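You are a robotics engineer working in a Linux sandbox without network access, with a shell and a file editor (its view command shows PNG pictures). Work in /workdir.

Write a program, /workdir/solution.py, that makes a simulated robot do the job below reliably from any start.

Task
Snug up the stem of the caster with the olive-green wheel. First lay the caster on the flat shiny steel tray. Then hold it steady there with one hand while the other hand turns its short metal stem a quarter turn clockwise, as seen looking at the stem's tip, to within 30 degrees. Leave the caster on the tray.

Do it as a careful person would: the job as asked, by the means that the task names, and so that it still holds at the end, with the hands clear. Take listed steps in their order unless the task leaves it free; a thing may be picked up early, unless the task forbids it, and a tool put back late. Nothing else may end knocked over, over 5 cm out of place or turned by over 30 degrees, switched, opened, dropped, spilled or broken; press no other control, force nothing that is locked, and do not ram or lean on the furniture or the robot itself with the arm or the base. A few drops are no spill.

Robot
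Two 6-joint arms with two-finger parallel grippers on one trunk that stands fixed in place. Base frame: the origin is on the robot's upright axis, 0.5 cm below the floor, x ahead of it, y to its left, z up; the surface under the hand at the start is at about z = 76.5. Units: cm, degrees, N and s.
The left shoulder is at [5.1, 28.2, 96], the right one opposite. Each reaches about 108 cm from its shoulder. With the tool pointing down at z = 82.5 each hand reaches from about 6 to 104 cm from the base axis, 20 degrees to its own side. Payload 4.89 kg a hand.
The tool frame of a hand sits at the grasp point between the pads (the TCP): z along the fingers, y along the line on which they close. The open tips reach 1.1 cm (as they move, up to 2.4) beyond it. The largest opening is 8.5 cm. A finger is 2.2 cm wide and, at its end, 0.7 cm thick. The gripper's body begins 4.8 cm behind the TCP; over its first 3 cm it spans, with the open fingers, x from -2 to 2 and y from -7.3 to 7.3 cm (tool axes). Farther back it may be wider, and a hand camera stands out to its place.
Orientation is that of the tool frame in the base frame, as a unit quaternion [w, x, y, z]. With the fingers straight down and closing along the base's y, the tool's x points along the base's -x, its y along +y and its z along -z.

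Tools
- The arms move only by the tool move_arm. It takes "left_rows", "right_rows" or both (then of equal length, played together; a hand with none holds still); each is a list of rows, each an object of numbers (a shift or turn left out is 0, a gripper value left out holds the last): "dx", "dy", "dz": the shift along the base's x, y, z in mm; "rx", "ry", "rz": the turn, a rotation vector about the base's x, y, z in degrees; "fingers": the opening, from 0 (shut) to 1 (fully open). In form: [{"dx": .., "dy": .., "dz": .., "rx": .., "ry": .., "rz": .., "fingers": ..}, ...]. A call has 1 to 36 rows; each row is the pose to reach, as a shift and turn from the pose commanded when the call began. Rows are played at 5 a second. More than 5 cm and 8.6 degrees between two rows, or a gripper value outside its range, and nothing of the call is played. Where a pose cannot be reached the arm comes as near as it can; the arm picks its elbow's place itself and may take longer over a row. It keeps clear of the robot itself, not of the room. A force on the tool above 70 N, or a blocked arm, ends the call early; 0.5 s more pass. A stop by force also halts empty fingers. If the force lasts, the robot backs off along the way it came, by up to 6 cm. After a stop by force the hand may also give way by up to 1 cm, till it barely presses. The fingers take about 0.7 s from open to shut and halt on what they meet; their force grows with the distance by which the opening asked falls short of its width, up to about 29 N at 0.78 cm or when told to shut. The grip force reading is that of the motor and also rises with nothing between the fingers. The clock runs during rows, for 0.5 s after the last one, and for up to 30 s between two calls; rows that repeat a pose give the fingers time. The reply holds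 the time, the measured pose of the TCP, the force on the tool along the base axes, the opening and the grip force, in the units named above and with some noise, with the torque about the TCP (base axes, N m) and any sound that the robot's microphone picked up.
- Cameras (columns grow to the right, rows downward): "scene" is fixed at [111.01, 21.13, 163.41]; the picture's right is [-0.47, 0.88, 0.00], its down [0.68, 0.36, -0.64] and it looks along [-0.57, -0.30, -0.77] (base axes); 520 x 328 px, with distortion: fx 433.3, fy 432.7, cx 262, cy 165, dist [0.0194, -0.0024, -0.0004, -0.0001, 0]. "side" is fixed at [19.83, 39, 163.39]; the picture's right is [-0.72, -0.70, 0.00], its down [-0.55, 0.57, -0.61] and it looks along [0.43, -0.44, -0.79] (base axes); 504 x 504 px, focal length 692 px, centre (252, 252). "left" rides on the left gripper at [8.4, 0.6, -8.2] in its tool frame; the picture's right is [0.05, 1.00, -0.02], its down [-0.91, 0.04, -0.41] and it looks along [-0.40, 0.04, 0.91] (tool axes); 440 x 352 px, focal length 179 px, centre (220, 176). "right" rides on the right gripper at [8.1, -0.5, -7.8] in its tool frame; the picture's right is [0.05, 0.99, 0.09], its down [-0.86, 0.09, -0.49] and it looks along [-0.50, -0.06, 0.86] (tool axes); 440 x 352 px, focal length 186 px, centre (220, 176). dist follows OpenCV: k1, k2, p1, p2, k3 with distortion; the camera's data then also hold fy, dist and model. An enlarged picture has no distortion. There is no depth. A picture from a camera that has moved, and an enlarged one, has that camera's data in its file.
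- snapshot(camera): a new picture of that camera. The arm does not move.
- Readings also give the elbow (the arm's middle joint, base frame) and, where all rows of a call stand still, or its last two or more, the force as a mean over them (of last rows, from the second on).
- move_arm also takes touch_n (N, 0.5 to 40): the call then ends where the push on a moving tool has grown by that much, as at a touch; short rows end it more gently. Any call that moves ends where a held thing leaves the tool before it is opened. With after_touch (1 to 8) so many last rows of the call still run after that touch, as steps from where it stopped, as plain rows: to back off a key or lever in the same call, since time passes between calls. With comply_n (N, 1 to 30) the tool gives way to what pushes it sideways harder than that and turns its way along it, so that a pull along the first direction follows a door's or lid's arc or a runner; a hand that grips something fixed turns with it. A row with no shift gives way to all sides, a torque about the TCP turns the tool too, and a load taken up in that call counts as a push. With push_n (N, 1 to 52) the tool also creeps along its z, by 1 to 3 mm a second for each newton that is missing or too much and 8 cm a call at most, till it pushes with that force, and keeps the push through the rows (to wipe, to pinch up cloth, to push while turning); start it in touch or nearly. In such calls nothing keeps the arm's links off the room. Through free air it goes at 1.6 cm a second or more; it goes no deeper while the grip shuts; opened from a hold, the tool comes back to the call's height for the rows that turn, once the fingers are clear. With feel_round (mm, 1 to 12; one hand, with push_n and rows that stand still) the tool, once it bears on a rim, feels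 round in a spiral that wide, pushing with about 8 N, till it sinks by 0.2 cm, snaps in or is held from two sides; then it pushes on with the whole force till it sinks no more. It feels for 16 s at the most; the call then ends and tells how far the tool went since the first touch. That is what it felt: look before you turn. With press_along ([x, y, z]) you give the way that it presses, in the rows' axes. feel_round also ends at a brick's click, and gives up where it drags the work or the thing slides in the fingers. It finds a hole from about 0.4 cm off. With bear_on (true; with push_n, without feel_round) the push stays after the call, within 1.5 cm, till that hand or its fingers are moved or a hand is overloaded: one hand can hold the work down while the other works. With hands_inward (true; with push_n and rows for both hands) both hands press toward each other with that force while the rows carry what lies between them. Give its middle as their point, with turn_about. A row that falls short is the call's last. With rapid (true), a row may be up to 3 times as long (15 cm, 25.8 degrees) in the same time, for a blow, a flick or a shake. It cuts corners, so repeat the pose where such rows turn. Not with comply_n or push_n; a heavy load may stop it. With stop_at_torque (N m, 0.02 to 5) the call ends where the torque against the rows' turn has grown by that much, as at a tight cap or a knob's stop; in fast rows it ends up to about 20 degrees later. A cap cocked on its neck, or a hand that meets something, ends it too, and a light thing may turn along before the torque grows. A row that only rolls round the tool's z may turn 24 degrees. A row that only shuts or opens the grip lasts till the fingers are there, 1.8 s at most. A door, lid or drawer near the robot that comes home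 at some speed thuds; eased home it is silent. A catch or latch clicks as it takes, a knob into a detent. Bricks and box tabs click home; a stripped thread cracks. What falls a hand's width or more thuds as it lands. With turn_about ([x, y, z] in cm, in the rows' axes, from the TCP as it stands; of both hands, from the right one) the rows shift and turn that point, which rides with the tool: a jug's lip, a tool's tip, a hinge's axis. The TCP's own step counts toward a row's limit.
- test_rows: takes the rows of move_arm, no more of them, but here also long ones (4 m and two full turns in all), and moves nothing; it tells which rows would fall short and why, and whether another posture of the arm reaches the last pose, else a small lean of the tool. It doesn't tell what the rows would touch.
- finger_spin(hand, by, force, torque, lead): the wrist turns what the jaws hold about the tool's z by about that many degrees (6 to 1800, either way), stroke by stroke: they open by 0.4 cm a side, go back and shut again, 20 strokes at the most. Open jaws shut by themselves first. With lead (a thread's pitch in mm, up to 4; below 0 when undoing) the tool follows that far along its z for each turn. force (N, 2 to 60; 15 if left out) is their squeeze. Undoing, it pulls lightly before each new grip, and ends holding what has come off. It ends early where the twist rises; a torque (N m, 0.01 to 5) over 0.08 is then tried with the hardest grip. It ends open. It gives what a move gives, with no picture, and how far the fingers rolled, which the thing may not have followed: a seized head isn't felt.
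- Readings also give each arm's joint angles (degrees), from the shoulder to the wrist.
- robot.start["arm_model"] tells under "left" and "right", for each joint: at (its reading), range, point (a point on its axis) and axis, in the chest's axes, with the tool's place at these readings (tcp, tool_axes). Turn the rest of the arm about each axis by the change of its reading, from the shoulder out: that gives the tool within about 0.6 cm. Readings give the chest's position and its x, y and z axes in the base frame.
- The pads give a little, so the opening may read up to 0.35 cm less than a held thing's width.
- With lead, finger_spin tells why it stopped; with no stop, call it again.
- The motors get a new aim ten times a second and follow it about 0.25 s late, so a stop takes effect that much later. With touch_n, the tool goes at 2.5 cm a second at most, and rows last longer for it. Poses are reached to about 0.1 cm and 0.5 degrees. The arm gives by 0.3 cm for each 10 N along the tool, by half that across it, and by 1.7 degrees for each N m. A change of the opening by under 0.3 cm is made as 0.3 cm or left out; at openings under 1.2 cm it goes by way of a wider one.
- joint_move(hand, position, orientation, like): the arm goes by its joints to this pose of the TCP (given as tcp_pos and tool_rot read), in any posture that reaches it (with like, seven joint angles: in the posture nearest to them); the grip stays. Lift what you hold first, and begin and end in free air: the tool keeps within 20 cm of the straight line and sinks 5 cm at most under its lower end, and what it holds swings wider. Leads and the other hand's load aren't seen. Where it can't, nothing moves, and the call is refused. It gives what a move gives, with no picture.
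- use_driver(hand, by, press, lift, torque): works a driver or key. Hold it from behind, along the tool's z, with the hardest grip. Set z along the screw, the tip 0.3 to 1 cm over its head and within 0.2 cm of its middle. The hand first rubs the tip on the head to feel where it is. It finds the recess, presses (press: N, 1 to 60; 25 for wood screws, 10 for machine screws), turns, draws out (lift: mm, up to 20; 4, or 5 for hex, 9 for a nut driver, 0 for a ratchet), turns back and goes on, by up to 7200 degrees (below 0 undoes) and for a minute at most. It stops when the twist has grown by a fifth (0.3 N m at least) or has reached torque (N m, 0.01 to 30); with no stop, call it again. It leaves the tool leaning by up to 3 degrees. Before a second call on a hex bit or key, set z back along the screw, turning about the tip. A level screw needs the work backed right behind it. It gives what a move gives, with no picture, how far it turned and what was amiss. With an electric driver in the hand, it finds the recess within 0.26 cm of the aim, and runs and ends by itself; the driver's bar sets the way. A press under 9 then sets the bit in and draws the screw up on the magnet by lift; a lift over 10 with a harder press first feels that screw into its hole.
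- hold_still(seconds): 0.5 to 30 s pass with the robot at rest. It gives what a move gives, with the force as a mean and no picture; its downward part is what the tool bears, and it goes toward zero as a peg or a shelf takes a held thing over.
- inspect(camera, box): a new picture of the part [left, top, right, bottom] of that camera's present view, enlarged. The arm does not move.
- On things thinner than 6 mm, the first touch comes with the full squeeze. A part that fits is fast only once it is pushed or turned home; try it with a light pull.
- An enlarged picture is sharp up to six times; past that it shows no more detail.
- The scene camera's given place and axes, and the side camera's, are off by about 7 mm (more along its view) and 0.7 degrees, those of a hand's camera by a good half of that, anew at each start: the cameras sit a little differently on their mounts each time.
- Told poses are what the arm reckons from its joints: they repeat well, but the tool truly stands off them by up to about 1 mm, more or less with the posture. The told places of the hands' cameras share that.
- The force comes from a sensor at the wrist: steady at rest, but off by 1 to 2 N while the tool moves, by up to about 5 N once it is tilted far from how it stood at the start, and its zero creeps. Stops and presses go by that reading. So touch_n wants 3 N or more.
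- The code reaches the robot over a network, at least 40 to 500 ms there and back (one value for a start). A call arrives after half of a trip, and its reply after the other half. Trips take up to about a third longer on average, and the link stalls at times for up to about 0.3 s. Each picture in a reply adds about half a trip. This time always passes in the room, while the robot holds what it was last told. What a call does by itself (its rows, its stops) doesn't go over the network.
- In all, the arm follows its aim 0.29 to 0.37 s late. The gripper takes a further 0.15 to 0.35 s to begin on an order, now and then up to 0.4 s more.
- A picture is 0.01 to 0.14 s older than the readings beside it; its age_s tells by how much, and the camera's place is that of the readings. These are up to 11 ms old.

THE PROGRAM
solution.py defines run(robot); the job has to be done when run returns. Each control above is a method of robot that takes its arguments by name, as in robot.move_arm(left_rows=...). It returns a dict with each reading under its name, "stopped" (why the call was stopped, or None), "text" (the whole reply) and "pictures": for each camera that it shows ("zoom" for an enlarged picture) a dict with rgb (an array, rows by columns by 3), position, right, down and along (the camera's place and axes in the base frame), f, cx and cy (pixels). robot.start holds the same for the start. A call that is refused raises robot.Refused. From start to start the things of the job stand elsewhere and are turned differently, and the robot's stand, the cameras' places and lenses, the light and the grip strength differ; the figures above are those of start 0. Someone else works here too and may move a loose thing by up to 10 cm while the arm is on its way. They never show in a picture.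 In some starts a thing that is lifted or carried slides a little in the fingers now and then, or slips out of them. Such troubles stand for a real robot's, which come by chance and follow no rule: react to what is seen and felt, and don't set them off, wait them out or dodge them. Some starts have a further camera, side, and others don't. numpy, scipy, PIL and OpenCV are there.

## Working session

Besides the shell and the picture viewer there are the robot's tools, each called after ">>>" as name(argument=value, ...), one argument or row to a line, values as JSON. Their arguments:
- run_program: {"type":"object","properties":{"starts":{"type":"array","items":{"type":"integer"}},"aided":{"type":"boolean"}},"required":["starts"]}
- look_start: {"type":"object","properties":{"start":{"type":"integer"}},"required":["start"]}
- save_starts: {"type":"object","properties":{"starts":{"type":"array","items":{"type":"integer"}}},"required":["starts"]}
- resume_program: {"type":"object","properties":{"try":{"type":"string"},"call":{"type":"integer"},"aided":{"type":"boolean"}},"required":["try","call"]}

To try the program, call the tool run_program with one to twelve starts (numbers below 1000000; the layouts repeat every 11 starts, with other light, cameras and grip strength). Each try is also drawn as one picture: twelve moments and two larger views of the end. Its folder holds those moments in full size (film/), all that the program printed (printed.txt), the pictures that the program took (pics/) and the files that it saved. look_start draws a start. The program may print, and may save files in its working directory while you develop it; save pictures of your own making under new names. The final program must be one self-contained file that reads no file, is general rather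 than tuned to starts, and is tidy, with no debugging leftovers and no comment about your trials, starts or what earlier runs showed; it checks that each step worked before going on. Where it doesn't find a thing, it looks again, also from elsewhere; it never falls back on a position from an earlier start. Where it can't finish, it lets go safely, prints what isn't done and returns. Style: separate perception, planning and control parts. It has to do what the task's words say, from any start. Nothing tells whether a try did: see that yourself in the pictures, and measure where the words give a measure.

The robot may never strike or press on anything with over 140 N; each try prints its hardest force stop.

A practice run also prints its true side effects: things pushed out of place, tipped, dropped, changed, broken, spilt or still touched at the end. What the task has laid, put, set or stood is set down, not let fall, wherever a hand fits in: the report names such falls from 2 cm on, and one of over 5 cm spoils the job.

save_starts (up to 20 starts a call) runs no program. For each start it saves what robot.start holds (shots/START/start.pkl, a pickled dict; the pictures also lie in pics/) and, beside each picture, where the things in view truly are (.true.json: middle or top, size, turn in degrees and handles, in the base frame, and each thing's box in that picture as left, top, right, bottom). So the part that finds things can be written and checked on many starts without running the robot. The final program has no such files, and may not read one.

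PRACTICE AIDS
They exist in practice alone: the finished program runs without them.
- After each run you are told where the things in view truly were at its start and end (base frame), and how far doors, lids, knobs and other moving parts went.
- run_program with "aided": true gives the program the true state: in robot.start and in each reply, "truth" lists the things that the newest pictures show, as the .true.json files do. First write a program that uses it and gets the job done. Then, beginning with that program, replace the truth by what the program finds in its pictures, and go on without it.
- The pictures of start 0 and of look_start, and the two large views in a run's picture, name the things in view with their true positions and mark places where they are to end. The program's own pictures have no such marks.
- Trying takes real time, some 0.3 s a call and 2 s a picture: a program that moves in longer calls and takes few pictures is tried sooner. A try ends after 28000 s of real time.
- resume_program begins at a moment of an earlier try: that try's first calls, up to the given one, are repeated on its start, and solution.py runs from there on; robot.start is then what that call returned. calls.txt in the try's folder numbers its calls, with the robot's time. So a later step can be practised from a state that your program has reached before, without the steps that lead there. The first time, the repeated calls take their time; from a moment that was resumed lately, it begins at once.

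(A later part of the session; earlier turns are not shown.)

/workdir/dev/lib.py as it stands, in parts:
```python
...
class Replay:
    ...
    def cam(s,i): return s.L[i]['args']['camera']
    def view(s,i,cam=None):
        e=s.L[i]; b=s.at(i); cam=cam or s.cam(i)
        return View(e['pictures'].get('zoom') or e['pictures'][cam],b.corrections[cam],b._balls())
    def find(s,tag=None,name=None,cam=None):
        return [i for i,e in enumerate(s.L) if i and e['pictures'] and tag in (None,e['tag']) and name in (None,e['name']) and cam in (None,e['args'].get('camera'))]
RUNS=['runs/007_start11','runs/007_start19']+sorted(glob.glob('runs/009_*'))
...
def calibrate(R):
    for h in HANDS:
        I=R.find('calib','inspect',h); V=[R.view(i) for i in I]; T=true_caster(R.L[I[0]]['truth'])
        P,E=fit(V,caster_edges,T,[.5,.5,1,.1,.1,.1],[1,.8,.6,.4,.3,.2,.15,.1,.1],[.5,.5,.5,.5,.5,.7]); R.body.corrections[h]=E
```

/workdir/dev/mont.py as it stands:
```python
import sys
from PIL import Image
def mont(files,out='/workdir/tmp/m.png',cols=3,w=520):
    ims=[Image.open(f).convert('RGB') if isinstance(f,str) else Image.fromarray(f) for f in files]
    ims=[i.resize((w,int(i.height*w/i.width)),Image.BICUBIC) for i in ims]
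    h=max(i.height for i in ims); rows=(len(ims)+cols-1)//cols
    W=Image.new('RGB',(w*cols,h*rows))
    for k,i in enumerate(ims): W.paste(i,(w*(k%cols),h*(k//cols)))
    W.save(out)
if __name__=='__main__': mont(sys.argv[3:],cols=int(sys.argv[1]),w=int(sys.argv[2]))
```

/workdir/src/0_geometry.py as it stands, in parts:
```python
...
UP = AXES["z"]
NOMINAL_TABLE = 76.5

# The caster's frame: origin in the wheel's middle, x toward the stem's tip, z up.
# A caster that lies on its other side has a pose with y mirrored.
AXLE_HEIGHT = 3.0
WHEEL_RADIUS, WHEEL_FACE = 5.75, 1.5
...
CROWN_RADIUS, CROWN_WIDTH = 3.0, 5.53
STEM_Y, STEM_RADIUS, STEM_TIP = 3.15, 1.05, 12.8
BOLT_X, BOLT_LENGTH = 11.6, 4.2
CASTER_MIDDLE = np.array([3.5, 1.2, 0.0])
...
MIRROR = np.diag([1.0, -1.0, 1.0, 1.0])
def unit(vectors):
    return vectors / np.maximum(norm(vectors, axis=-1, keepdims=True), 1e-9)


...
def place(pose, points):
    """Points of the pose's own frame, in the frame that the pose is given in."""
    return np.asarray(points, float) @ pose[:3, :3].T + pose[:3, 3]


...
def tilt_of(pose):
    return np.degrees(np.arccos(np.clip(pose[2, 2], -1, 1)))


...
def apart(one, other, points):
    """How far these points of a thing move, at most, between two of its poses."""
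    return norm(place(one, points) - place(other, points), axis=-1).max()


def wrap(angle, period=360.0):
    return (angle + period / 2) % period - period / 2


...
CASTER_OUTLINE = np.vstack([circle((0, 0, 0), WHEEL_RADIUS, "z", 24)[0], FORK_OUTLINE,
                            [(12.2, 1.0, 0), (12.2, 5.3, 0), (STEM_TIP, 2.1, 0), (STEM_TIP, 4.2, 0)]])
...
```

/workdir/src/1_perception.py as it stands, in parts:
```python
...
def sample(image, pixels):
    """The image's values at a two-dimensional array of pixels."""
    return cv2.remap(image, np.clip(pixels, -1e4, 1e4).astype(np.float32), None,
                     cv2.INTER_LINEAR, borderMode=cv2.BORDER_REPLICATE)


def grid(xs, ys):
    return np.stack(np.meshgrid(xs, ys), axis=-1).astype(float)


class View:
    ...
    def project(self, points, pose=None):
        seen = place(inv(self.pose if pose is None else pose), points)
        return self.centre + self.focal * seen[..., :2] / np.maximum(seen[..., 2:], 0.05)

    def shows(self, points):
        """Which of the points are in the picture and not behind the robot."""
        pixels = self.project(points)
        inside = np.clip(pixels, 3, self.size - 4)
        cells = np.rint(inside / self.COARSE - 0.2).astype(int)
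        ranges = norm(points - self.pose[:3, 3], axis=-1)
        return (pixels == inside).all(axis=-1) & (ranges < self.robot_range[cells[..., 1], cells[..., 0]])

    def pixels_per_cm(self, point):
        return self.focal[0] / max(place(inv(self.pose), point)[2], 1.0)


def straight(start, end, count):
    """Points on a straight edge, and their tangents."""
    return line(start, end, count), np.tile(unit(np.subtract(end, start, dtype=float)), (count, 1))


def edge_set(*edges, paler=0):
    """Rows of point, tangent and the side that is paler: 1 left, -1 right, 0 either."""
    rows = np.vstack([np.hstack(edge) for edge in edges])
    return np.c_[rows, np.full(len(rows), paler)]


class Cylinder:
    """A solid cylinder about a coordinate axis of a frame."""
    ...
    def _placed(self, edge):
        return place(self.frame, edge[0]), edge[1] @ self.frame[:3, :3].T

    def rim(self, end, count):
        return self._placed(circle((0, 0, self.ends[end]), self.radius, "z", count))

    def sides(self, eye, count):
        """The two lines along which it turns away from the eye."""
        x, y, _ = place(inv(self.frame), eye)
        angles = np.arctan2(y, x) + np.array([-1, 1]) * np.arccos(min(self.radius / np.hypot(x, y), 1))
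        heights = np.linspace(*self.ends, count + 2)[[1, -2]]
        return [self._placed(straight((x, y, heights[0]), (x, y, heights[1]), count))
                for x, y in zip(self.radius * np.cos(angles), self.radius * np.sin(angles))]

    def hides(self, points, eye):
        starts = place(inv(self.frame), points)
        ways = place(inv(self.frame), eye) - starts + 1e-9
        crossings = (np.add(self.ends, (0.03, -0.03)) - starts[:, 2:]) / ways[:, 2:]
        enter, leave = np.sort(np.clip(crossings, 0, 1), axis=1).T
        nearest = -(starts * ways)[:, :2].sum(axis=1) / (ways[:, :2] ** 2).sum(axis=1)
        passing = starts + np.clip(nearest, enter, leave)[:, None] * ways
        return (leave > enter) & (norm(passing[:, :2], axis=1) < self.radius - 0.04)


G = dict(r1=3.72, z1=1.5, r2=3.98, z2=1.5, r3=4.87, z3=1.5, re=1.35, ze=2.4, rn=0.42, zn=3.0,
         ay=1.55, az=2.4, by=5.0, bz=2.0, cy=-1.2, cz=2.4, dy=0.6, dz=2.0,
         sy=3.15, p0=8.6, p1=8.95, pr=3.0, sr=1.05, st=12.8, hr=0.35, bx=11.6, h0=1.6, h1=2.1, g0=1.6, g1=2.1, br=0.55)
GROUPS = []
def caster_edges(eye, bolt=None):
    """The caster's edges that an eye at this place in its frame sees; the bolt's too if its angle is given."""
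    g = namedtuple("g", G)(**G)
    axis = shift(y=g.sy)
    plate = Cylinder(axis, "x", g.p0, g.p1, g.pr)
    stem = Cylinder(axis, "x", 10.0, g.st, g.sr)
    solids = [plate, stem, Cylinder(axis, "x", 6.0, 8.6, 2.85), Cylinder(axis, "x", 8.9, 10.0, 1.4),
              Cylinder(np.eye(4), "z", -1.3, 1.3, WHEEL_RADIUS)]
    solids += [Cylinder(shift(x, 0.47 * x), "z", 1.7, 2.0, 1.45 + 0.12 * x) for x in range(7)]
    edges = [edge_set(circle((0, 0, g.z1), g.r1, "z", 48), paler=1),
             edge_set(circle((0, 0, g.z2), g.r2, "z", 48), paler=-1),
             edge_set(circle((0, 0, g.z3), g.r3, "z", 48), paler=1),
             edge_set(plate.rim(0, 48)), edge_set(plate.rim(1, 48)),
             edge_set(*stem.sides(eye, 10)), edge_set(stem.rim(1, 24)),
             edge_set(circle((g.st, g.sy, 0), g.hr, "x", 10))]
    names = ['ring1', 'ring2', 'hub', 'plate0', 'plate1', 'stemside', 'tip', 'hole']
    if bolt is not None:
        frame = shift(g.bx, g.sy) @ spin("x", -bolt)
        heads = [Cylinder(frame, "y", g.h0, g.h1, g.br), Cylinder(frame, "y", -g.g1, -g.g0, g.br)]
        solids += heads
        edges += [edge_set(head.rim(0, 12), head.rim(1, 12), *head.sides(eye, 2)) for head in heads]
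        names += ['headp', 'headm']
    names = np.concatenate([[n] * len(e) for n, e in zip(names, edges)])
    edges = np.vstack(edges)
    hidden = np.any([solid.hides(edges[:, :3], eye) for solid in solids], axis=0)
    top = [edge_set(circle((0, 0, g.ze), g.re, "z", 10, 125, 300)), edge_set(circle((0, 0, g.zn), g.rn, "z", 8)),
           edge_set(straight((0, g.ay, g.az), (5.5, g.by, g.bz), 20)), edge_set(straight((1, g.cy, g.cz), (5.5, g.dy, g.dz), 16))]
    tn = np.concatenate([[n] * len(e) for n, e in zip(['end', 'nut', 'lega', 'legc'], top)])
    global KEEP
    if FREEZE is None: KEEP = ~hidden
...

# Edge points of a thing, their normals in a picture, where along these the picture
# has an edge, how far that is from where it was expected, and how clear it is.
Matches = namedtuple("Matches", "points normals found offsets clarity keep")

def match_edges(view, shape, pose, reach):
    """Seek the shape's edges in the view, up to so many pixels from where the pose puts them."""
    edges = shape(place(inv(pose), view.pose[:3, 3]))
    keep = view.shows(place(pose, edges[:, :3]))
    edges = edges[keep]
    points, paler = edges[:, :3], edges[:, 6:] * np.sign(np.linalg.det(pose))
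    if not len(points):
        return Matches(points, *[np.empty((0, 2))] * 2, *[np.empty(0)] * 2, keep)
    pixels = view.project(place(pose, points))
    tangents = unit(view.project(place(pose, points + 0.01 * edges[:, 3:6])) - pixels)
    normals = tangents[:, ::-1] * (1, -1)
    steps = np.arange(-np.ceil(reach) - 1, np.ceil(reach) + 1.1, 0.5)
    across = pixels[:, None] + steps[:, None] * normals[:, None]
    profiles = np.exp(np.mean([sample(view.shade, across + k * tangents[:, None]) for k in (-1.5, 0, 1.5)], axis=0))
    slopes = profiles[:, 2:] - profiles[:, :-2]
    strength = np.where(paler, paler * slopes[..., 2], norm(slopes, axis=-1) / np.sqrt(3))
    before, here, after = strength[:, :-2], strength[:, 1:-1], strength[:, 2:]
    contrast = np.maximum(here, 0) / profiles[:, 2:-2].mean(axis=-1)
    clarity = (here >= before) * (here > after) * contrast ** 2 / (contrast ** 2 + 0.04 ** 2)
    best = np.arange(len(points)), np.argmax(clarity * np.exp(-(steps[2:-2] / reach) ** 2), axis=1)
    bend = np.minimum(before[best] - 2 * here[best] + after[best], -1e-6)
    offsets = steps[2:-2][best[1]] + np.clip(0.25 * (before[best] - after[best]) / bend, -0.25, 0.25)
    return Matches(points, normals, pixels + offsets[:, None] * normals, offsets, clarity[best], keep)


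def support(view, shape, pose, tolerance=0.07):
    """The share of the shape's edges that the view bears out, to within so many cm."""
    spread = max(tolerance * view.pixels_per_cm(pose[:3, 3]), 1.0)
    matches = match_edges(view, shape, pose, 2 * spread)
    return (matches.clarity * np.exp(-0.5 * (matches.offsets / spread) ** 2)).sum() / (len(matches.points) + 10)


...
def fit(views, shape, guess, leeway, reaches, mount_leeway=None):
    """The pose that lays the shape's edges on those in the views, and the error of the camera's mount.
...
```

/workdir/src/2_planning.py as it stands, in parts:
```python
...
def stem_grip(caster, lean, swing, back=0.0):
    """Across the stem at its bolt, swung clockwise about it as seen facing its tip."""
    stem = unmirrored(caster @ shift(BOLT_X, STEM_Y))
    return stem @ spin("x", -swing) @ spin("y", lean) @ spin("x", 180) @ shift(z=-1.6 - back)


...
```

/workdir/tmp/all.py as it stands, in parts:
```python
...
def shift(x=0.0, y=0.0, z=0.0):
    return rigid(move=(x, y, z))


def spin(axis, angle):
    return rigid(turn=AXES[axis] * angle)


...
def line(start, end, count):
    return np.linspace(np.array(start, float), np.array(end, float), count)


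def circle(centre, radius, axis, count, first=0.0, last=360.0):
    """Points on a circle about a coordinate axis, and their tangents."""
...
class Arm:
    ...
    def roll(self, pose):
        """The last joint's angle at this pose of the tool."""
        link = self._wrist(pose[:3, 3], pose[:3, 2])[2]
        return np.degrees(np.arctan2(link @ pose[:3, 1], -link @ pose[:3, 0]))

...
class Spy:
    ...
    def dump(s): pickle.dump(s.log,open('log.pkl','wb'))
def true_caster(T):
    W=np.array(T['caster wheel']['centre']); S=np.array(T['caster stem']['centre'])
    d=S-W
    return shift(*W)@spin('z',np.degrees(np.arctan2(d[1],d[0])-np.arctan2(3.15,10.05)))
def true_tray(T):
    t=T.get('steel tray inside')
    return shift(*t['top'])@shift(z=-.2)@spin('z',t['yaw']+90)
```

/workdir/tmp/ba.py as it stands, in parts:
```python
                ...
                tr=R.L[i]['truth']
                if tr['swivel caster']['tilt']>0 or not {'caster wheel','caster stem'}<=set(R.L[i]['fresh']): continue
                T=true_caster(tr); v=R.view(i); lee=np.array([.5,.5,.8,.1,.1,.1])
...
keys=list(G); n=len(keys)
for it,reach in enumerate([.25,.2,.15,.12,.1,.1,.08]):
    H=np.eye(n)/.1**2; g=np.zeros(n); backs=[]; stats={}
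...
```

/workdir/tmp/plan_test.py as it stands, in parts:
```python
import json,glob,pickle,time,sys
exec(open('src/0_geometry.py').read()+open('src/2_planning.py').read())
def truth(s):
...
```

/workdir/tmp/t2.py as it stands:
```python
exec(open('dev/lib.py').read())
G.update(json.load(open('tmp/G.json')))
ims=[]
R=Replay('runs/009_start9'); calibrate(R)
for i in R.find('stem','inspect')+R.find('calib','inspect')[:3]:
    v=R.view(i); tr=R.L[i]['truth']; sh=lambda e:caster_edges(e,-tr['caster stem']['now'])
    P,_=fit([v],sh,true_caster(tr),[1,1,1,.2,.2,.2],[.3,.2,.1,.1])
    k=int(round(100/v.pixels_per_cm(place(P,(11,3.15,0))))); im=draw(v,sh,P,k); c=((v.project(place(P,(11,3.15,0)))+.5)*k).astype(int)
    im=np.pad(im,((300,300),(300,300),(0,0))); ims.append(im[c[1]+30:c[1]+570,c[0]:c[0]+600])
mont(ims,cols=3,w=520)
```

View /workdir/tmp/m.png

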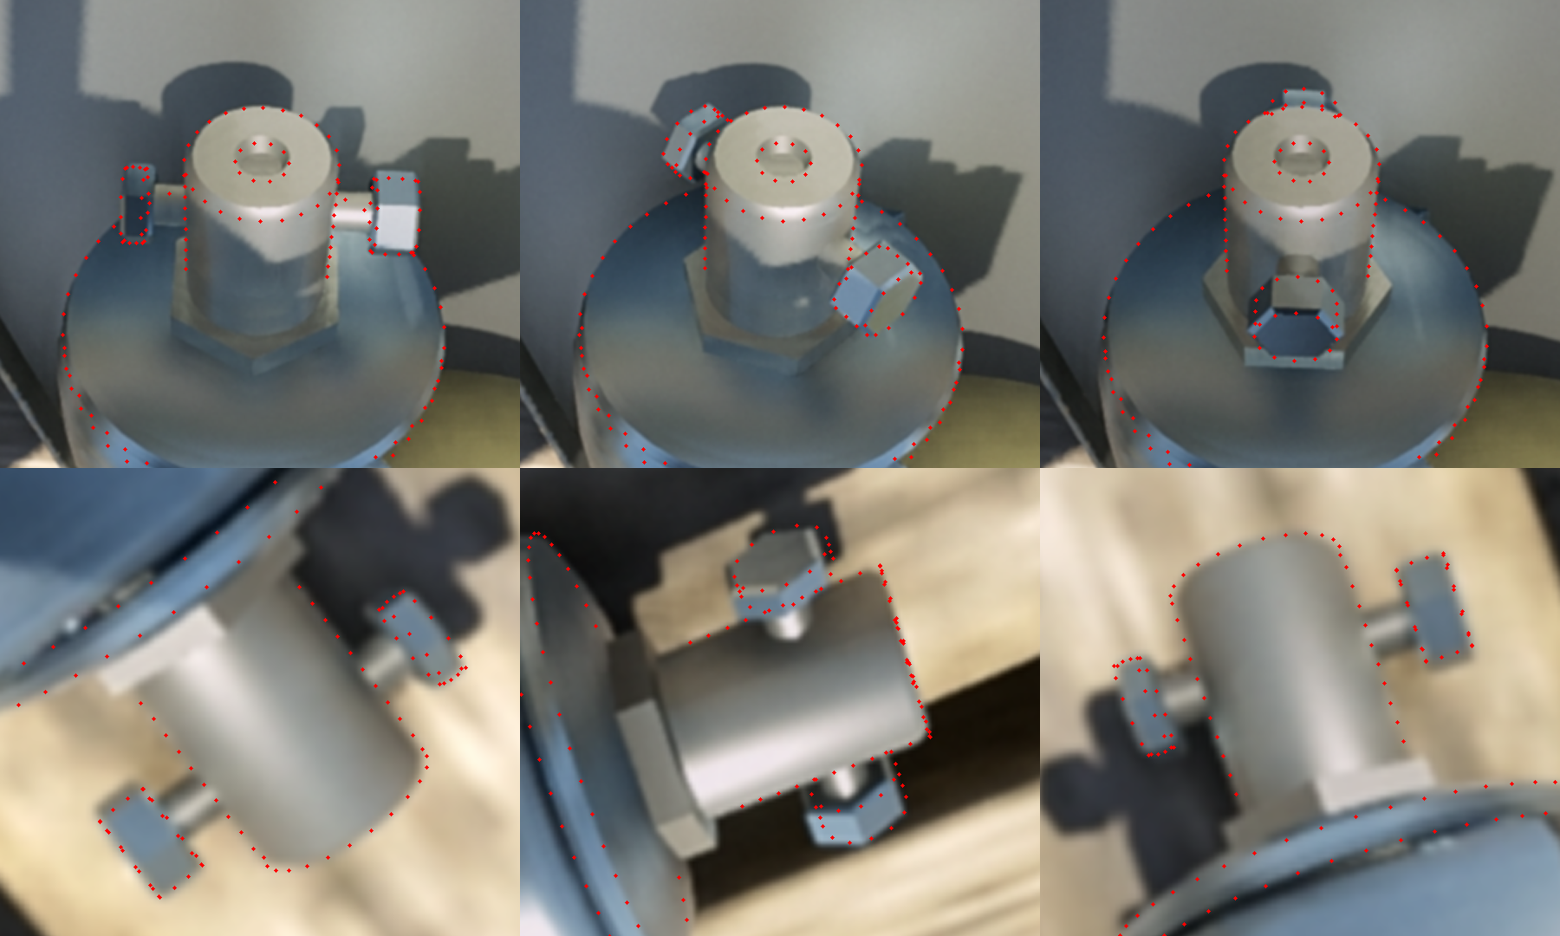

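```bash
cd /workdir && python3 - <<'E'
import json
s=open('src/1_perception.py').read()
s=s.replace('''    def hides(self''','''    def hexagon(self, first_corner, count):
        """The edges of the six-sided prism round it."""
        low, high = (circle((0, 0, end), self.radius / np.cos(np.pi / 6), "z", 6, first_corner, first_corner + 360)[0]
                     for end in self.ends)
        pairs = [*zip(low, high), *zip(low, np.roll(low, 1, axis=0)), *zip(high, np.roll(high, 1, axis=0))]
        return [self._placed(straight(*line(one, two, 5)[[1, 3]], count)) for one, two in pairs]

    def hides(self''')
s=s.replace('''edge_set(*stem.sides(eye, 10)), edge_set(stem.rim(1, 24)),
             edge_set(circle((g.st, g.sy, 0), g.hr, "x", 10))]''','''edge_set(*stem.sides(eye, 10)), edge_set(circle((g.st, g.sy, 0), g.tr, "x", 24)),
             edge_set(circle((g.st, g.sy, 0), g.hr, "x", 10))]''')
s=s.replace('stem = Cylinder(axis, "x", 10.0, g.st, g.sr)','stem = Cylinder(axis, "x", 10.0, g.st - 0.1, g.sr)')
s=s.replace('''        edges += [edge_set(head.rim(0, 12), head.rim(1, 12), *head.sides(eye, 2)) for head in heads]
        names += ['headp', 'headm']''','''        edges += [edge_set(*head.hexagon(30, 2)) for head in heads]
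        edges += [edge_set(*Cylinder(shift(y=g.sy) @ spin("x", -bolt), "x", g.n0, g.n1, g.nr).hexagon(0, 2))]
        names += ['headp', 'headm', 'hex']''')
s=s.replace('Cylinder(axis, "x", 8.9, 10.0, 1.4)','Cylinder(axis, "x", 8.9, g.n1, g.nr)')
s=s.replace('br=0.55)','br=0.55, tr=.92, n0=9.4, n1=9.9, nr=1.2)')
open('src/1_perception.py','w').write(s)
G=json.load(open('tmp/G.json')); G.update(st=12.6,br=.5,h0=1.5,h1=1.92); json.dump(G,open('tmp/G.json','w'))
E
sed -i 's/\[.25,.2,.15,.12,.1,.1,.08\]/[.15,.12,.1,.08,.08]/' tmp/ba.py; python3 tmp/ba.py; python3 tmp/t2.py
```

```text
0 0.046
1 0.028
2 0.02
3 0.011
4 0.006
{'r1': 3.69, 'z1': 1.34, 'r2': 3.99, 'z2': 1.41, 'r3': 4.76, 'z3': 1.48, 're': 1.35, 'ze': 2.3, 'rn': 0.37, 'zn': 2.97, 'ay': 1.42, 'az': 2.34, 'by': 5.05, 'bz': 1.85, 'cy': -1.07, 'cz': 2.11, 'dy': 0.5, 'dz': 2.72, 'sy': 3.19, 'p0': 8.6, 'p1': 8.94, 'pr': 2.88, 'sr': 1.03, 'st': 12.52, 'hr': 0.37, 'bx': 11.44, 'h0': 1.5, 'h1': 1.85, 'g0': 1.58, 'g1': 2.14, 'br': 0.51, 'tr': 0.92, 'n0': 9.35, 'n1': 9.79, 'nr': 1.23}
end False 1090 clar 0.72 mean 0.0 rms 0.035
end True 15 clar 0.75 mean -0.007 rms 0.033
headm False 2837 clar 0.85 mean 0.001 rms 0.042
headm True 736 clar 0.8 mean -0.004 rms 0.041
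headp False 2559 clar 0.84 mean -0.008 rms 0.045
headp True 634 clar 0.84 mean 0.001 rms 0.032
hex False 1275 clar 0.83 mean -0.001 rms 0.036
hex True 590 clar 0.62 mean -0.002 rms 0.028
hole False 96 clar 0.88 mean -0.006 rms 0.052
hole True 260 clar 0.7 mean 0.0 rms 0.011
hub False 4442 clar 0.97 mean 0.007 rms 0.032
hub True 225 clar 0.88 mean 0.002 rms 0.035
lega False 2173 clar 0.96 mean 0.0 rms 0.019
lega True 196 clar 0.47 mean -0.007 rms 0.052
legc False 1737 clar 0.79 mean 0.003 rms 0.026
legc True 76 clar 0.93 mean -0.008 rms 0.029
nut False 872 clar 0.86 mean 0.0 rms 0.014
plate0 False 2781 clar 0.87 mean -0.001 rms 0.044
plate0 True 609 clar 0.72 mean 0.014 rms 0.046
plate1 False 2824 clar 0.82 mean 0.0 rms 0.041
plate1 True 1087 clar 0.83 mean -0.019 rms 0.048
ring1 False 4327 clar 0.99 mean 0.001 rms 0.015
ring1 True 188 clar 0.79 mean -0.007 rms 0.033
ring2 False 4410 clar 0.99 mean -0.002 rms 0.017
ring2 True 193 clar 0.95 mean -0.001 rms 0.011
stemside False 1703 clar 0.81 mean 0.0 rms 0.03
stemside True 520 clar 0.83 mean -0.002 rms 0.018
tip False 1173 clar 0.77 mean 0.003 rms 0.031
tip True 624 clar 0.82 mean 0.003 rms 0.016
calib 22 [-0.   -0.03 -0.09  0.03 -0.03  0.01] [0.1  0.08 0.24 0.05 0.05 0.05]
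hover 11 [-0.23 -0.04 -0.12  0.01 -0.06  0.  ] [0.14 0.09 0.1  0.05 0.03 0.02]
laid 22 [ 0.05  0.03 -0.17  0.03 -0.01  0.02] [0.12 0.1  0.17 0.05 0.05 0.03]
stem 26 [-0.01  0.01 -0.23  0.   -0.01  0.03] [0.15 0.09 0.21 0.05 0.03 0.04]
end 11 [ 0.08  0.03 -0.18  0.04 -0.01  0.01] [0.1  0.13 0.18 0.05 0.04 0.03]
```

View /workdir/tmp/m.png

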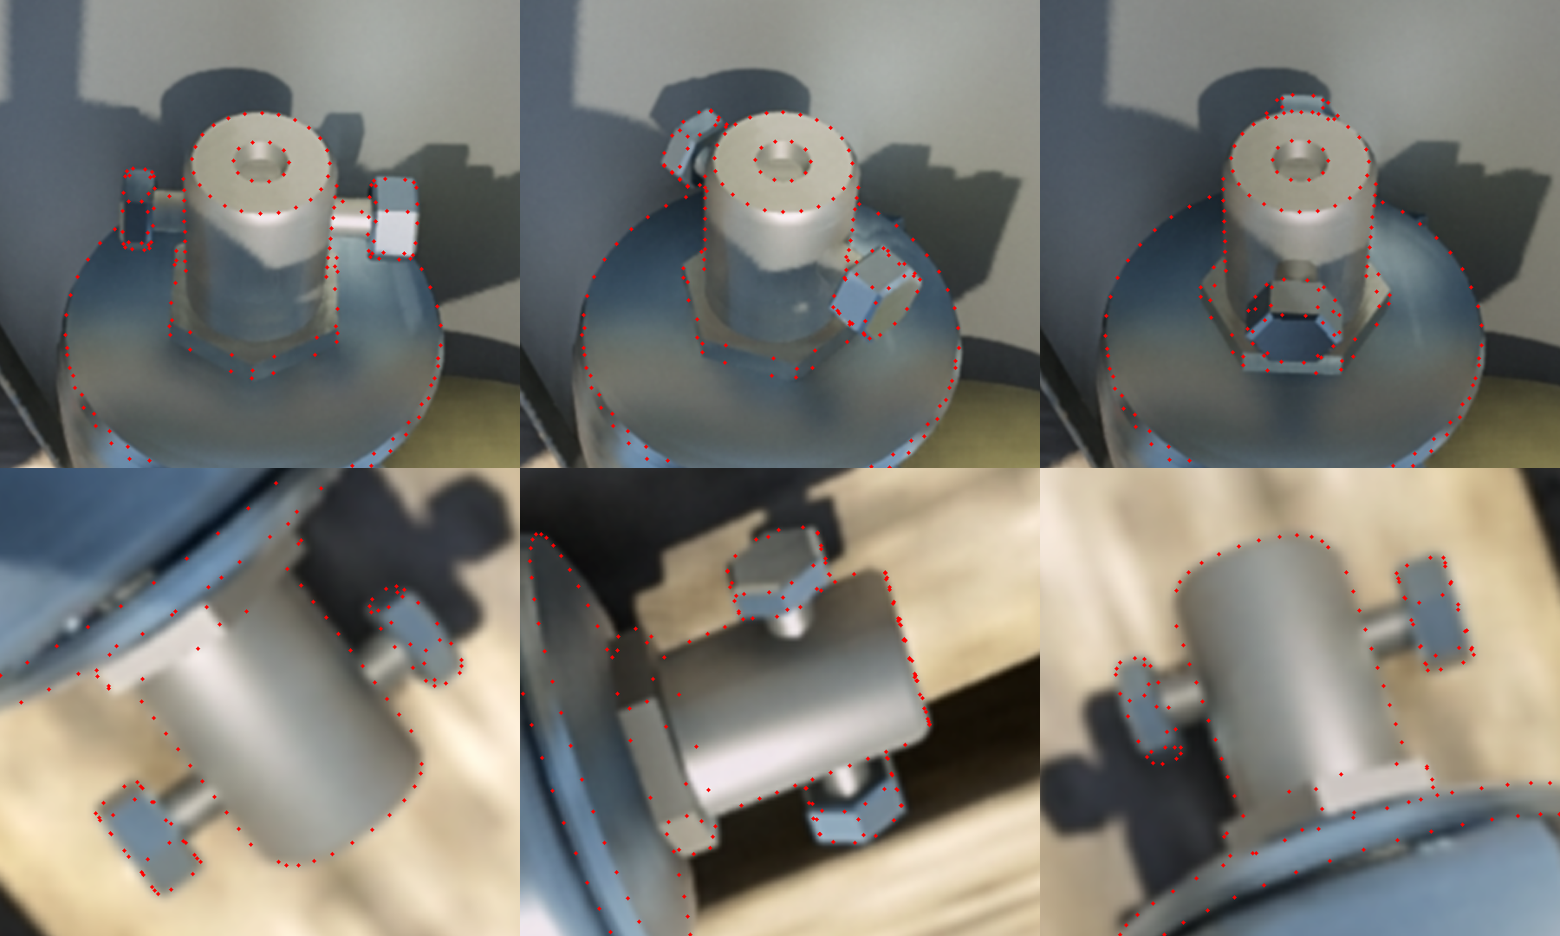

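```bash
cd /workdir && cp src/1_perception.py tmp/perception_ba.py && python3 - <<'E'
s=open('src/1_perception.py').read()
a=s.index('G = dict('); b=s.index('# Edge points of a thing')
s=s[:a]+'''STEM_AXIS = shift(y=STEM_Y)
PLATE = Cylinder(STEM_AXIS, "x", 8.6, 8.94, 2.89)
STEM = Cylinder(STEM_AXIS, "x", 9.8, STEM_TIP - 0.1, STEM_RADIUS)
CASTER_SOLIDS = ([PLATE, STEM, Cylinder(STEM_AXIS, "x", 6.0, 8.6, 2.85), Cylinder(STEM_AXIS, "x", 8.9, 9.8, 1.23),
                  Cylinder(np.eye(4), "z", -1.3, 1.3, WHEEL_RADIUS)]
                 + [Cylinder(shift(x, 0.47 * x), "z", 1.7, 2.3, 1.4 + 0.12 * x) for x in range(2, 7)])
# The pale hub: the two sides of the black ring in it, and its border with the olive tyre.
WHEEL_EDGES = np.vstack([edge_set(circle((0, 0, height), radius, "z", 48), paler=paler)
                         for height, radius, paler in ((1.34, 3.69, 1), (1.41, 3.99, -1), (1.48, 4.76, 1))])
LEG_EDGES = edge_set(circle((0, 0, 2.3), 1.35, "z", 10, 125, 300), circle((0, 0, 2.97), 0.37, "z", 8),
                     straight((0, 1.42, 2.34), (5.5, 5.05, 1.85), 20),
                     straight((1, -1.07, 2.11), (5.5, 0.5, 2.72), 16))
ROUND_EDGES = edge_set(PLATE.rim(0, 48), PLATE.rim(1, 48), circle((STEM_TIP, STEM_Y, 0), 0.92, "x", 24),
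                       circle((STEM_TIP, STEM_Y, 0), 0.37, "x", 10))


def in_sight(edges, solids, eye):
    return edges[~np.any([solid.hides(edges[:, :3], eye) for solid in solids], axis=0)]


# A shape gives the edges of a thing that are seen from an eye's place in the thing's frame.

def wheel_shape(eye):
    return WHEEL_EDGES


def caster_shape(eye):
    edges = np.vstack([WHEEL_EDGES, ROUND_EDGES, edge_set(*STEM.sides(eye, 10))])
    return np.vstack([in_sight(edges, CASTER_SOLIDS, eye), LEG_EDGES])


def bolt_shape(angle):
    """What turns with the stem: its nut, and the bolt through it with a head at each end."""
    stem = STEM_AXIS @ spin("x", angle)
    bolt = stem @ shift(BOLT_X)
    nut, head = Cylinder(bolt, "y", 1.5, 1.87, 0.48), Cylinder(bolt, "y", -2.14, -1.58, 0.51)
    shanks = Cylinder(bolt, "y", 1.0, 1.5, 0.25), Cylinder(bolt, "y", -1.58, -1.0, 0.25)
    flats = nut.hexagon(0) + head.hexagon(30) + Cylinder(stem, "x", 9.35, 9.79, 1.23).hexagon(0)
    return lambda eye: in_sight(edge_set(*flats, *shanks[0].sides(eye, 2), *shanks[1].sides(eye, 2)),
                                CASTER_SOLIDS[:4] + [nut, head], eye)


'''+s[b:]
s=s.replace("def hexagon(self, first_corner, count):","def hexagon(self, first_corner):")
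s=s.replace('''        pairs = [*zip(low, high), *zip(low, np.roll(low, 1, axis=0)), *zip(high, np.roll(high, 1, axis=0))]
        return [self._placed(straight(*line(one, two, 5)[[1, 3]], count)) for one, two in pairs]''','''        starts = np.vstack([low, low, high])
        ways = np.vstack([high, np.roll(low, 1, axis=0), np.roll(high, 1, axis=0)]) - starts
        return [self._placed((starts + share * ways, unit(ways))) for share in (0.27, 0.73)]''')
s=s.replace("offsets clarity keep","offsets clarity").replace('''    keep = view.shows(place(pose, edges[:, :3]))
    edges = edges[keep]
''','''    edges = edges[view.shows(place(pose, edges[:, :3]))]
''').replace("* 2, keep)","* 2)").replace("clarity[best], keep)","clarity[best])")
s+='''

def top_view(view, height, scale):
    """The picture laid on a level plane over the work: its shade, where it is seen, and each cell's place."""
    cells = grid(*(np.arange(low, high, 1 / scale) for low, high in WORK_AREA))
    points = np.dstack([cells, np.full(cells.shape[:2], height)])
    return sample(view.shade, view.project(points)), view.shows(points), points


def slopes_of(image):
    return [cv2.Sobel(image, cv2.CV_32F, *order, scale=1 / 8) for order in ((1, 0), (0, 1))]


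def peaks(scores, width, count):
    found = np.argwhere(scores == ndimage.maximum_filter(scores, width))
    return [tuple(cell) for cell in found[np.argsort(-scores[tuple(found.T)])[:count]]]


Sighting = namedtuple("Sighting", "support pose")
FINE = (0.3, 0.2, 0.12, 0.08, 0.08)
WIDE = (1.0, 0.8, 0.6, 0.45) + FINE


def spot_wheels(view, table):
    """The places where the view shows rings most like those of the wheel."""
    scale = 5
    shade, seen, points = top_view(view, table + AXLE_HEIGHT + WHEEL_FACE, scale)
    slopes = np.dstack(slopes_of(shade[..., 2]))
    slopes *= seen[..., None] / (norm(slopes, axis=-1, keepdims=True) + 0.04)
    offsets = grid(*[np.arange(-6 * scale, 6 * scale + 1) / scale] * 2)
    rings = sum(sign * np.exp(-((norm(offsets, axis=-1) - radius) / 0.2) ** 2)
                for radius, sign in ((3.6, -1), (4.1, 1), (4.8, -1)))
    votes = sum(cv2.filter2D(slopes[..., k], -1, rings * unit(offsets)[..., k]) for k in (0, 1)) / np.abs(rings).sum()
    return [(points[cell] - WHEEL_FACE * UP, votes[cell]) for cell in peaks(votes, 6 * scale, 2)]


def refit_caster(view, guess, leeway, reaches):
    pose = fit([view], caster_shape, guess, leeway, reaches)[0]
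    return Sighting(support(view, caster_shape, pose), pose)


def caster_at(view, wheel):
    """The best reading of a caster whose wheel is near this place, lying on either side."""
    wheel = fit([view], wheel_shape, shift(*wheel), (6, 6, 0, 1, 1, 1), WIDE)[0]
    sightings = []
    for side in (np.eye(4), MIRROR):
        poses = [wheel @ spin("z", heading) @ side for heading in range(0, 360, 4)]
        scores = np.array([support(view, caster_shape, pose, 0.15) for pose in poses])
        for step in (-4, 0, 4):
            guess = poses[np.argmax(scores)] @ spin("z", step)
            sightings.append(refit_caster(view, guess, (4, 4, 4, 0.5, 0.5, 0.5), (0.45,) + FINE))
    return max(sightings, key=lambda sighting: sighting.support), sightings


def bolt_angle(views, caster):
    """The bolt's angle, clockwise from level as seen facing the stem's tip, and how far it stands out."""
    def score(angle, tolerance):
        return np.mean([support(view, bolt_shape(angle), caster, tolerance) for view in views])

    angles = np.arange(0, 360, 4)
    scores = np.array([score(angle, 0.06) for angle in angles])
    best = angles[np.argmax(scores)]
    lead = scores.max() - scores[np.abs(wrap(angles - best, 180)) > 20].max()
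    best = max(range(best - 3, best + 4), key=lambda angle: score(angle, 0.04))
    return wrap(-best * np.sign(np.linalg.det(caster)), 180), lead, scores.max()
'''
open('src/1_perception.py','w').write(s)
s=open('src/0_geometry.py').read()
s=s.replace("3.15, 1.05, 12.8","3.19, 1.03, 12.52").replace("BOLT_X, BOLT_LENGTH = 11.6, 4.2","BOLT_X, BOLT_LENGTH = 11.44, 4.2").replace("NOMINAL_TABLE = 76.5\n","NOMINAL_TABLE = 76.5\nWORK_AREA = ((20, 116), (-62, 62))\n")
open('src/0_geometry.py','w').write(s)
s=open('src/2_planning.py').read()
s=s.replace("shift(BOLT_X, STEM_Y))","shift(BOLT_X + 0.15, STEM_Y))")
open('src/2_planning.py','w').write(s)
E
sed -i 's/caster_edges/caster_shape/' dev/lib.py
cat > tmp/t3.py <<'E'
exec(open('dev/lib.py').read())
out=[]
for run in RUNS[int(sys.argv[1])::2]:
    R=Replay(run); calibrate(R); table=true_tray(R.L[-1]['truth'])[2,3]
    for i in R.find():
        e=R.L[i]
        if e['tag'] in ('stem','tray','hold') or (e['tag']=='calib' and i%3): continue
        v=R.view(i); j=i
        while 'caster wheel' not in R.L[j]['truth']: j+=1
        T=true_caster(R.L[j]['truth']); t0=time.time()
        vis=v.shows(place(T,WHEEL_EDGES[:,:3])).mean()
        for k,(w,vote) in enumerate(spot_wheels(v,table+.5)):
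            s,al=caster_at(v,w); other=max(a.support for a in al if np.linalg.det(a.pose@s.pose)<0)
            out.append((run[5:],i,e['tag'],e['name'],R.cam(i),k,vis,norm((w-T[:3,3])[:2]),vote,s.support,other,apart(s.pose,T,CASTER_OUTLINE),tilt_of(s.pose),R.L[j]['truth']['swivel caster']['tilt'],v.pixels_per_cm(T[:3,3]),time.time()-t0))
pickle.dump(out,open(f'tmp/o{sys.argv[1]}.pkl','wb'))
E
export OMP_NUM_THREADS=1 OPENBLAS_NUM_THREADS=1; time (python3 tmp/t3.py 0 & python3 tmp/t3.py 1; wait)
cat > tmp/s3.py <<'E'
import pickle,numpy as np
O=pickle.load(open('tmp/o0.pkl','rb'))+pickle.load(open('tmp/o1.pkl','rb'))
f=lambda o:' '.join(str(round(float(x),2)) if isinstance(x,(float,np.floating)) else str(x) for x in o)
q=lambda x:np.round(np.percentile(x,[0,5,50,95,100]),2)
F=[o for o in O if o[7]>3]; print('false',len(F),'vote',q([o[8] for o in F]),'sup',q([o[9] for o in F]))
for key in sorted({(o[2],o[3],o[4] in('left','right')) for o in O}):
    X=[o for o in O if (o[2],o[3],o[4] in('left','right'))==key and o[5]==0 and o[6]>.6]
    if X: print(key,len(X),'miss',sum(o[7]>3 for o in X),'vote',q([o[8] for o in X])[:3],'sup',q([o[9] for o in X])[:3],'lead',q([o[9]-o[10] for o in X])[:3],'err',q([o[11] for o in X])[2:])
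B=[o for o in O if o[5]==0 and o[6]>.6 and o[11]>(2.5 if o[14]<8 else .8) and o[2] not in('held','watch')]
print(len(B))
for o in B[:25]: print(f(o))
E
python3 tmp/s3.py
```

```text
false 341 vote [0.09 0.11 0.15 0.21 0.53] sup [0.15 0.2  0.32 0.54 0.81]
('calib', 'inspect', True) 33 miss 0 vote [0.36 0.41 0.54] sup [0.76 0.77 0.82] lead [0.13 0.14 0.19] err [0.12 0.26 0.27]
('end', 'inspect', True) 11 miss 0 vote [0.23 0.3  0.47] sup [0.8  0.8  0.82] lead [0.07 0.07 0.1 ] err [0.13 0.18 0.22]
('end', 'snapshot', True) 11 miss 0 vote [0.26 0.33 0.46] sup [0.75 0.77 0.82] lead [0.07 0.07 0.09] err [0.12 0.16 0.16]
('held', 'snapshot', True) 20 miss 1 vote [0.17 0.18 0.21] sup [0.26 0.28 0.45] lead [0.   0.   0.02] err [ 2.21 12.36 22.22]
('hover', 'inspect', True) 14 miss 0 vote [0.22 0.23 0.26] sup [0.4  0.42 0.81] lead [0.   0.01 0.13] err [ 0.17 11.85 12.14]
('hover', 'snapshot', True) 14 miss 0 vote [0.22 0.23 0.26] sup [0.41 0.43 0.79] lead [0.   0.01 0.12] err [ 0.17 12.17 12.26]
('laid', 'inspect', True) 22 miss 0 vote [0.38 0.39 0.51] sup [0.72 0.76 0.83] lead [0.02 0.09 0.19] err [0.15 0.2  0.25]
('laid', 'snapshot', True) 22 miss 0 vote [0.38 0.38 0.52] sup [0.74 0.76 0.81] lead [0.01 0.06 0.15] err [0.16 0.2  0.42]
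('park', 'snapshot', False) 22 miss 1 vote [0.31 0.32 0.54] sup [0.6  0.6  0.72] lead [0.01 0.01 0.05] err [1.43 3.41 5.16]
('park', 'snapshot', True) 2 miss 0 vote [0.27 0.27 0.28] sup [0.67 0.67 0.67] lead [0.09 0.09 0.1 ] err [1.07 1.26 1.28]
('survey', 'snapshot', True) 59 miss 0 vote [0.32 0.48 0.56] sup [0.64 0.67 0.79] lead [0.   0.02 0.08] err [ 0.26  0.46 11.45]
('watch', 'inspect', False) 10 miss 1 vote [0.34 0.37 0.51] sup [0.48 0.63 0.87] lead [0.   0.   0.03] err [ 3.59 13.65 14.22]
('watch', 'inspect', True) 4 miss 2 vote [0.24 0.24 0.27] sup [0.5  0.53 0.75] lead [0.01 0.01 0.04] err [2.16 4.99 5.37]
('watch', 'snapshot', True) 4 miss 2 vote [0.16 0.16 0.17] sup [0.26 0.29 0.51] lead [0.   0.   0.02] err [13.06 72.21 80.82]
11
009_start10 14 survey snapshot right 0 0.63 0.3 0.45 0.83 0.83 11.45 1.27 0 5.17 0.32
009_start18 17 park snapshot scene 0 1.0 1.43 0.35 0.6 0.59 3.46 1.01 0 3.22 0.41
009_start18 49 hover snapshot right 0 0.74 0.82 0.26 0.41 0.38 11.69 3.28 5 15.35 0.48
009_start18 50 hover inspect right 0 0.74 0.82 0.25 0.4 0.4 11.69 2.47 5 17.88 0.46
009_start18 53 hover snapshot right 0 0.94 0.82 0.24 0.5 0.47 12.11 12.03 5 15.03 0.45
009_start18 54 hover inspect right 0 0.94 0.72 0.24 0.49 0.48 12.14 11.3 5 21.04 0.48
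009_start4 17 park snapshot scene 0 1.0 4.66 0.31 0.61 0.6 5.16 2.82 0 2.42 0.43
009_start9 49 hover snapshot right 0 0.9 0.73 0.24 0.81 0.79 1.11 4.97 5 12.35 0.36
009_start9 50 hover inspect right 0 0.9 0.92 0.25 0.54 0.48 2.32 5.3 5 19.32 0.38
009_start9 53 hover snapshot right 0 0.98 0.85 0.26 0.43 0.43 12.26 9.81 5 15.45 0.36
009_start9 54 hover inspect right 0 0.98 0.85 0.26 0.43 0.41 2.18 8.17 5 19.85 0.39
real	2m7.604s
user	3m48.217s
sys	0m3.052s
```

```bash
cd /workdir && python3 - <<'E'
s=open('src/1_perception.py').read()
a=s.index('def spot_wheels'); b=s.index('def refit_caster')
s=s[:a]+'''def spot_wheel(view, table):
    """The level pose at which the view shows rings most like those of the wheel."""
    scale = 4
    shade, seen, points = top_view(view, table + AXLE_HEIGHT + WHEEL_FACE, scale)
    slopes = np.dstack(slopes_of(shade[..., 2]))
    slopes *= seen[..., None] / (norm(slopes, axis=-1, keepdims=True) + 0.04)
    offsets = grid(*[np.arange(-7 * scale, 7 * scale + 1) / scale] * 2)
    eye, sightings = view.pose[:3, 3], []
    for size in np.arange(0.88, 1.2, 0.03):
        rings = sum(sign * np.exp(-((norm(offsets, axis=-1) / size - radius) / 0.22) ** 2)
                    for radius, sign in ((3.6, -1), (4.1, 1), (4.8, -1)))
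        votes = sum(cv2.filter2D(slopes[..., k], -1, rings * unit(offsets)[..., k]) for k in (0, 1))
        face = eye + (points.reshape(-1, 3)[np.argmax(votes)] - eye) / size
        if abs(face[2] - points[0, 0, 2] - 0.5) < 2.5:
            sightings.append(Sighting(votes.max() / np.abs(rings).sum(), shift(*face - WHEEL_FACE * UP)))
    return best_of(sightings)


'''+s[b:]
s=s.replace('''WIDE = (1.0, 0.8, 0.6, 0.45) + FINE
''','''NEAR = (0.45, 0.45) + FINE
WIDE = (1.0, 0.8, 0.6) + NEAR


def best_of(sightings):
    return max(sightings, key=lambda sighting: sighting.support)
''')
s=s.replace("shift(*wheel), (6, 6, 0, 1, 1, 1), WIDE)","wheel, (6, 6, 0, 1, 1, 1), NEAR)").replace("(0.45,) + FINE))","NEAR))")
open('src/1_perception.py','w').write(s)
s=open('tmp/t3.py').read()
s=s.replace("for k,(w,vote) in enumerate(spot_wheels(v,table+.5)):","for k,(vote,w) in enumerate([spot_wheel(v,table+.3+3*(e['tag'] in('held','watch') and T[2,3]>table+4))]):").replace("norm((w-T","norm((w[:3,3]-T")
open('tmp/t3.py','w').write(s)
E
export OMP_NUM_THREADS=1 OPENBLAS_NUM_THREADS=1; time (python3 tmp/t3.py 0 & python3 tmp/t3.py 1; wait); sed -i 's/o\[7\]>3/o[7]>6/g' tmp/s3.py; python3 tmp/s3.py
```

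```text
false 30 vote [0.14 0.16 0.19 0.22 0.22] sup [0.2  0.24 0.34 0.49 0.55]
('calib', 'inspect', True) 33 miss 0 vote [0.63 0.66 0.69] sup [0.76 0.77 0.82] lead [0.13 0.14 0.19] err [0.12 0.26 0.27]
('end', 'inspect', True) 11 miss 0 vote [0.65 0.66 0.71] sup [0.8  0.8  0.81] lead [0.07 0.07 0.1 ] err [0.13 0.19 0.22]
('end', 'snapshot', True) 11 miss 0 vote [0.64 0.64 0.7 ] sup [0.76 0.77 0.82] lead [0.07 0.07 0.09] err [0.12 0.16 0.16]
('held', 'snapshot', True) 20 miss 0 vote [0.25 0.26 0.43] sup [0.38 0.4  0.76] lead [0.01 0.02 0.08] err [ 0.5  12.74 23.98]
('hover', 'inspect', True) 14 miss 0 vote [0.49 0.51 0.65] sup [0.68 0.73 0.82] lead [0.   0.02 0.14] err [0.17 1.14 1.17]
('hover', 'snapshot', True) 14 miss 0 vote [0.49 0.51 0.64] sup [0.68 0.72 0.79] lead [0.01 0.02 0.14] err [0.16 1.14 1.17]
('laid', 'inspect', True) 22 miss 0 vote [0.54 0.58 0.68] sup [0.72 0.76 0.83] lead [0.02 0.08 0.19] err [0.15 0.2  0.24]
('laid', 'snapshot', True) 22 miss 0 vote [0.52 0.58 0.67] sup [0.74 0.76 0.81] lead [0.01 0.06 0.15] err [0.17 0.2  0.29]
('park', 'snapshot', False) 22 miss 0 vote [0.33 0.34 0.55] sup [0.6  0.61 0.72] lead [0.   0.01 0.05] err [1.36 3.35 5.01]
('park', 'snapshot', True) 2 miss 0 vote [0.3  0.3  0.32] sup [0.66 0.66 0.68] lead [0.09 0.09 0.1 ] err [1.26 1.37 1.38]
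('survey', 'snapshot', True) 59 miss 0 vote [0.38 0.56 0.64] sup [0.64 0.67 0.79] lead [0.   0.03 0.08] err [0.5  0.81 1.04]
('watch', 'inspect', False) 10 miss 0 vote [0.34 0.37 0.59] sup [0.54 0.66 0.88] lead [0.   0.   0.03] err [ 2.92 14.6  14.95]
('watch', 'inspect', True) 4 miss 0 vote [0.31 0.31 0.32] sup [0.46 0.47 0.5 ] lead [0.   0.01 0.02] err [10.19 15.29 15.69]
('watch', 'snapshot', True) 4 miss 0 vote [0.2 0.2 0.2] sup [0.47 0.48 0.54] lead [0.   0.   0.02] err [3.05 6.4  6.71]
8
009_start18 17 park snapshot scene 0 1.0 1.17 0.38 0.6 0.59 3.4 1.46 0 3.22 0.55
009_start18 53 hover snapshot right 0 0.94 0.21 0.68 0.83 0.69 1.17 5.19 5 15.03 0.5
009_start18 54 hover inspect right 0 0.94 0.21 0.68 0.85 0.68 1.17 5.22 5 21.04 0.52
009_start4 17 park snapshot scene 0 1.0 4.51 0.33 0.61 0.61 5.01 2.72 0 2.42 0.48
009_start9 49 hover snapshot right 0 0.9 0.05 0.64 0.81 0.79 1.11 4.99 5 12.35 0.5
009_start9 50 hover inspect right 0 0.9 0.05 0.64 0.82 0.79 1.13 5.11 5 19.32 0.51
009_start9 53 hover snapshot right 0 0.98 0.14 0.64 0.77 0.63 1.13 5.42 5 15.45 0.5
009_start9 54 hover inspect right 0 0.98 0.14 0.65 0.81 0.64 1.12 5.41 5 19.85 0.53
real	1m33.030s
user	2m47.239s
sys	0m1.518s
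```

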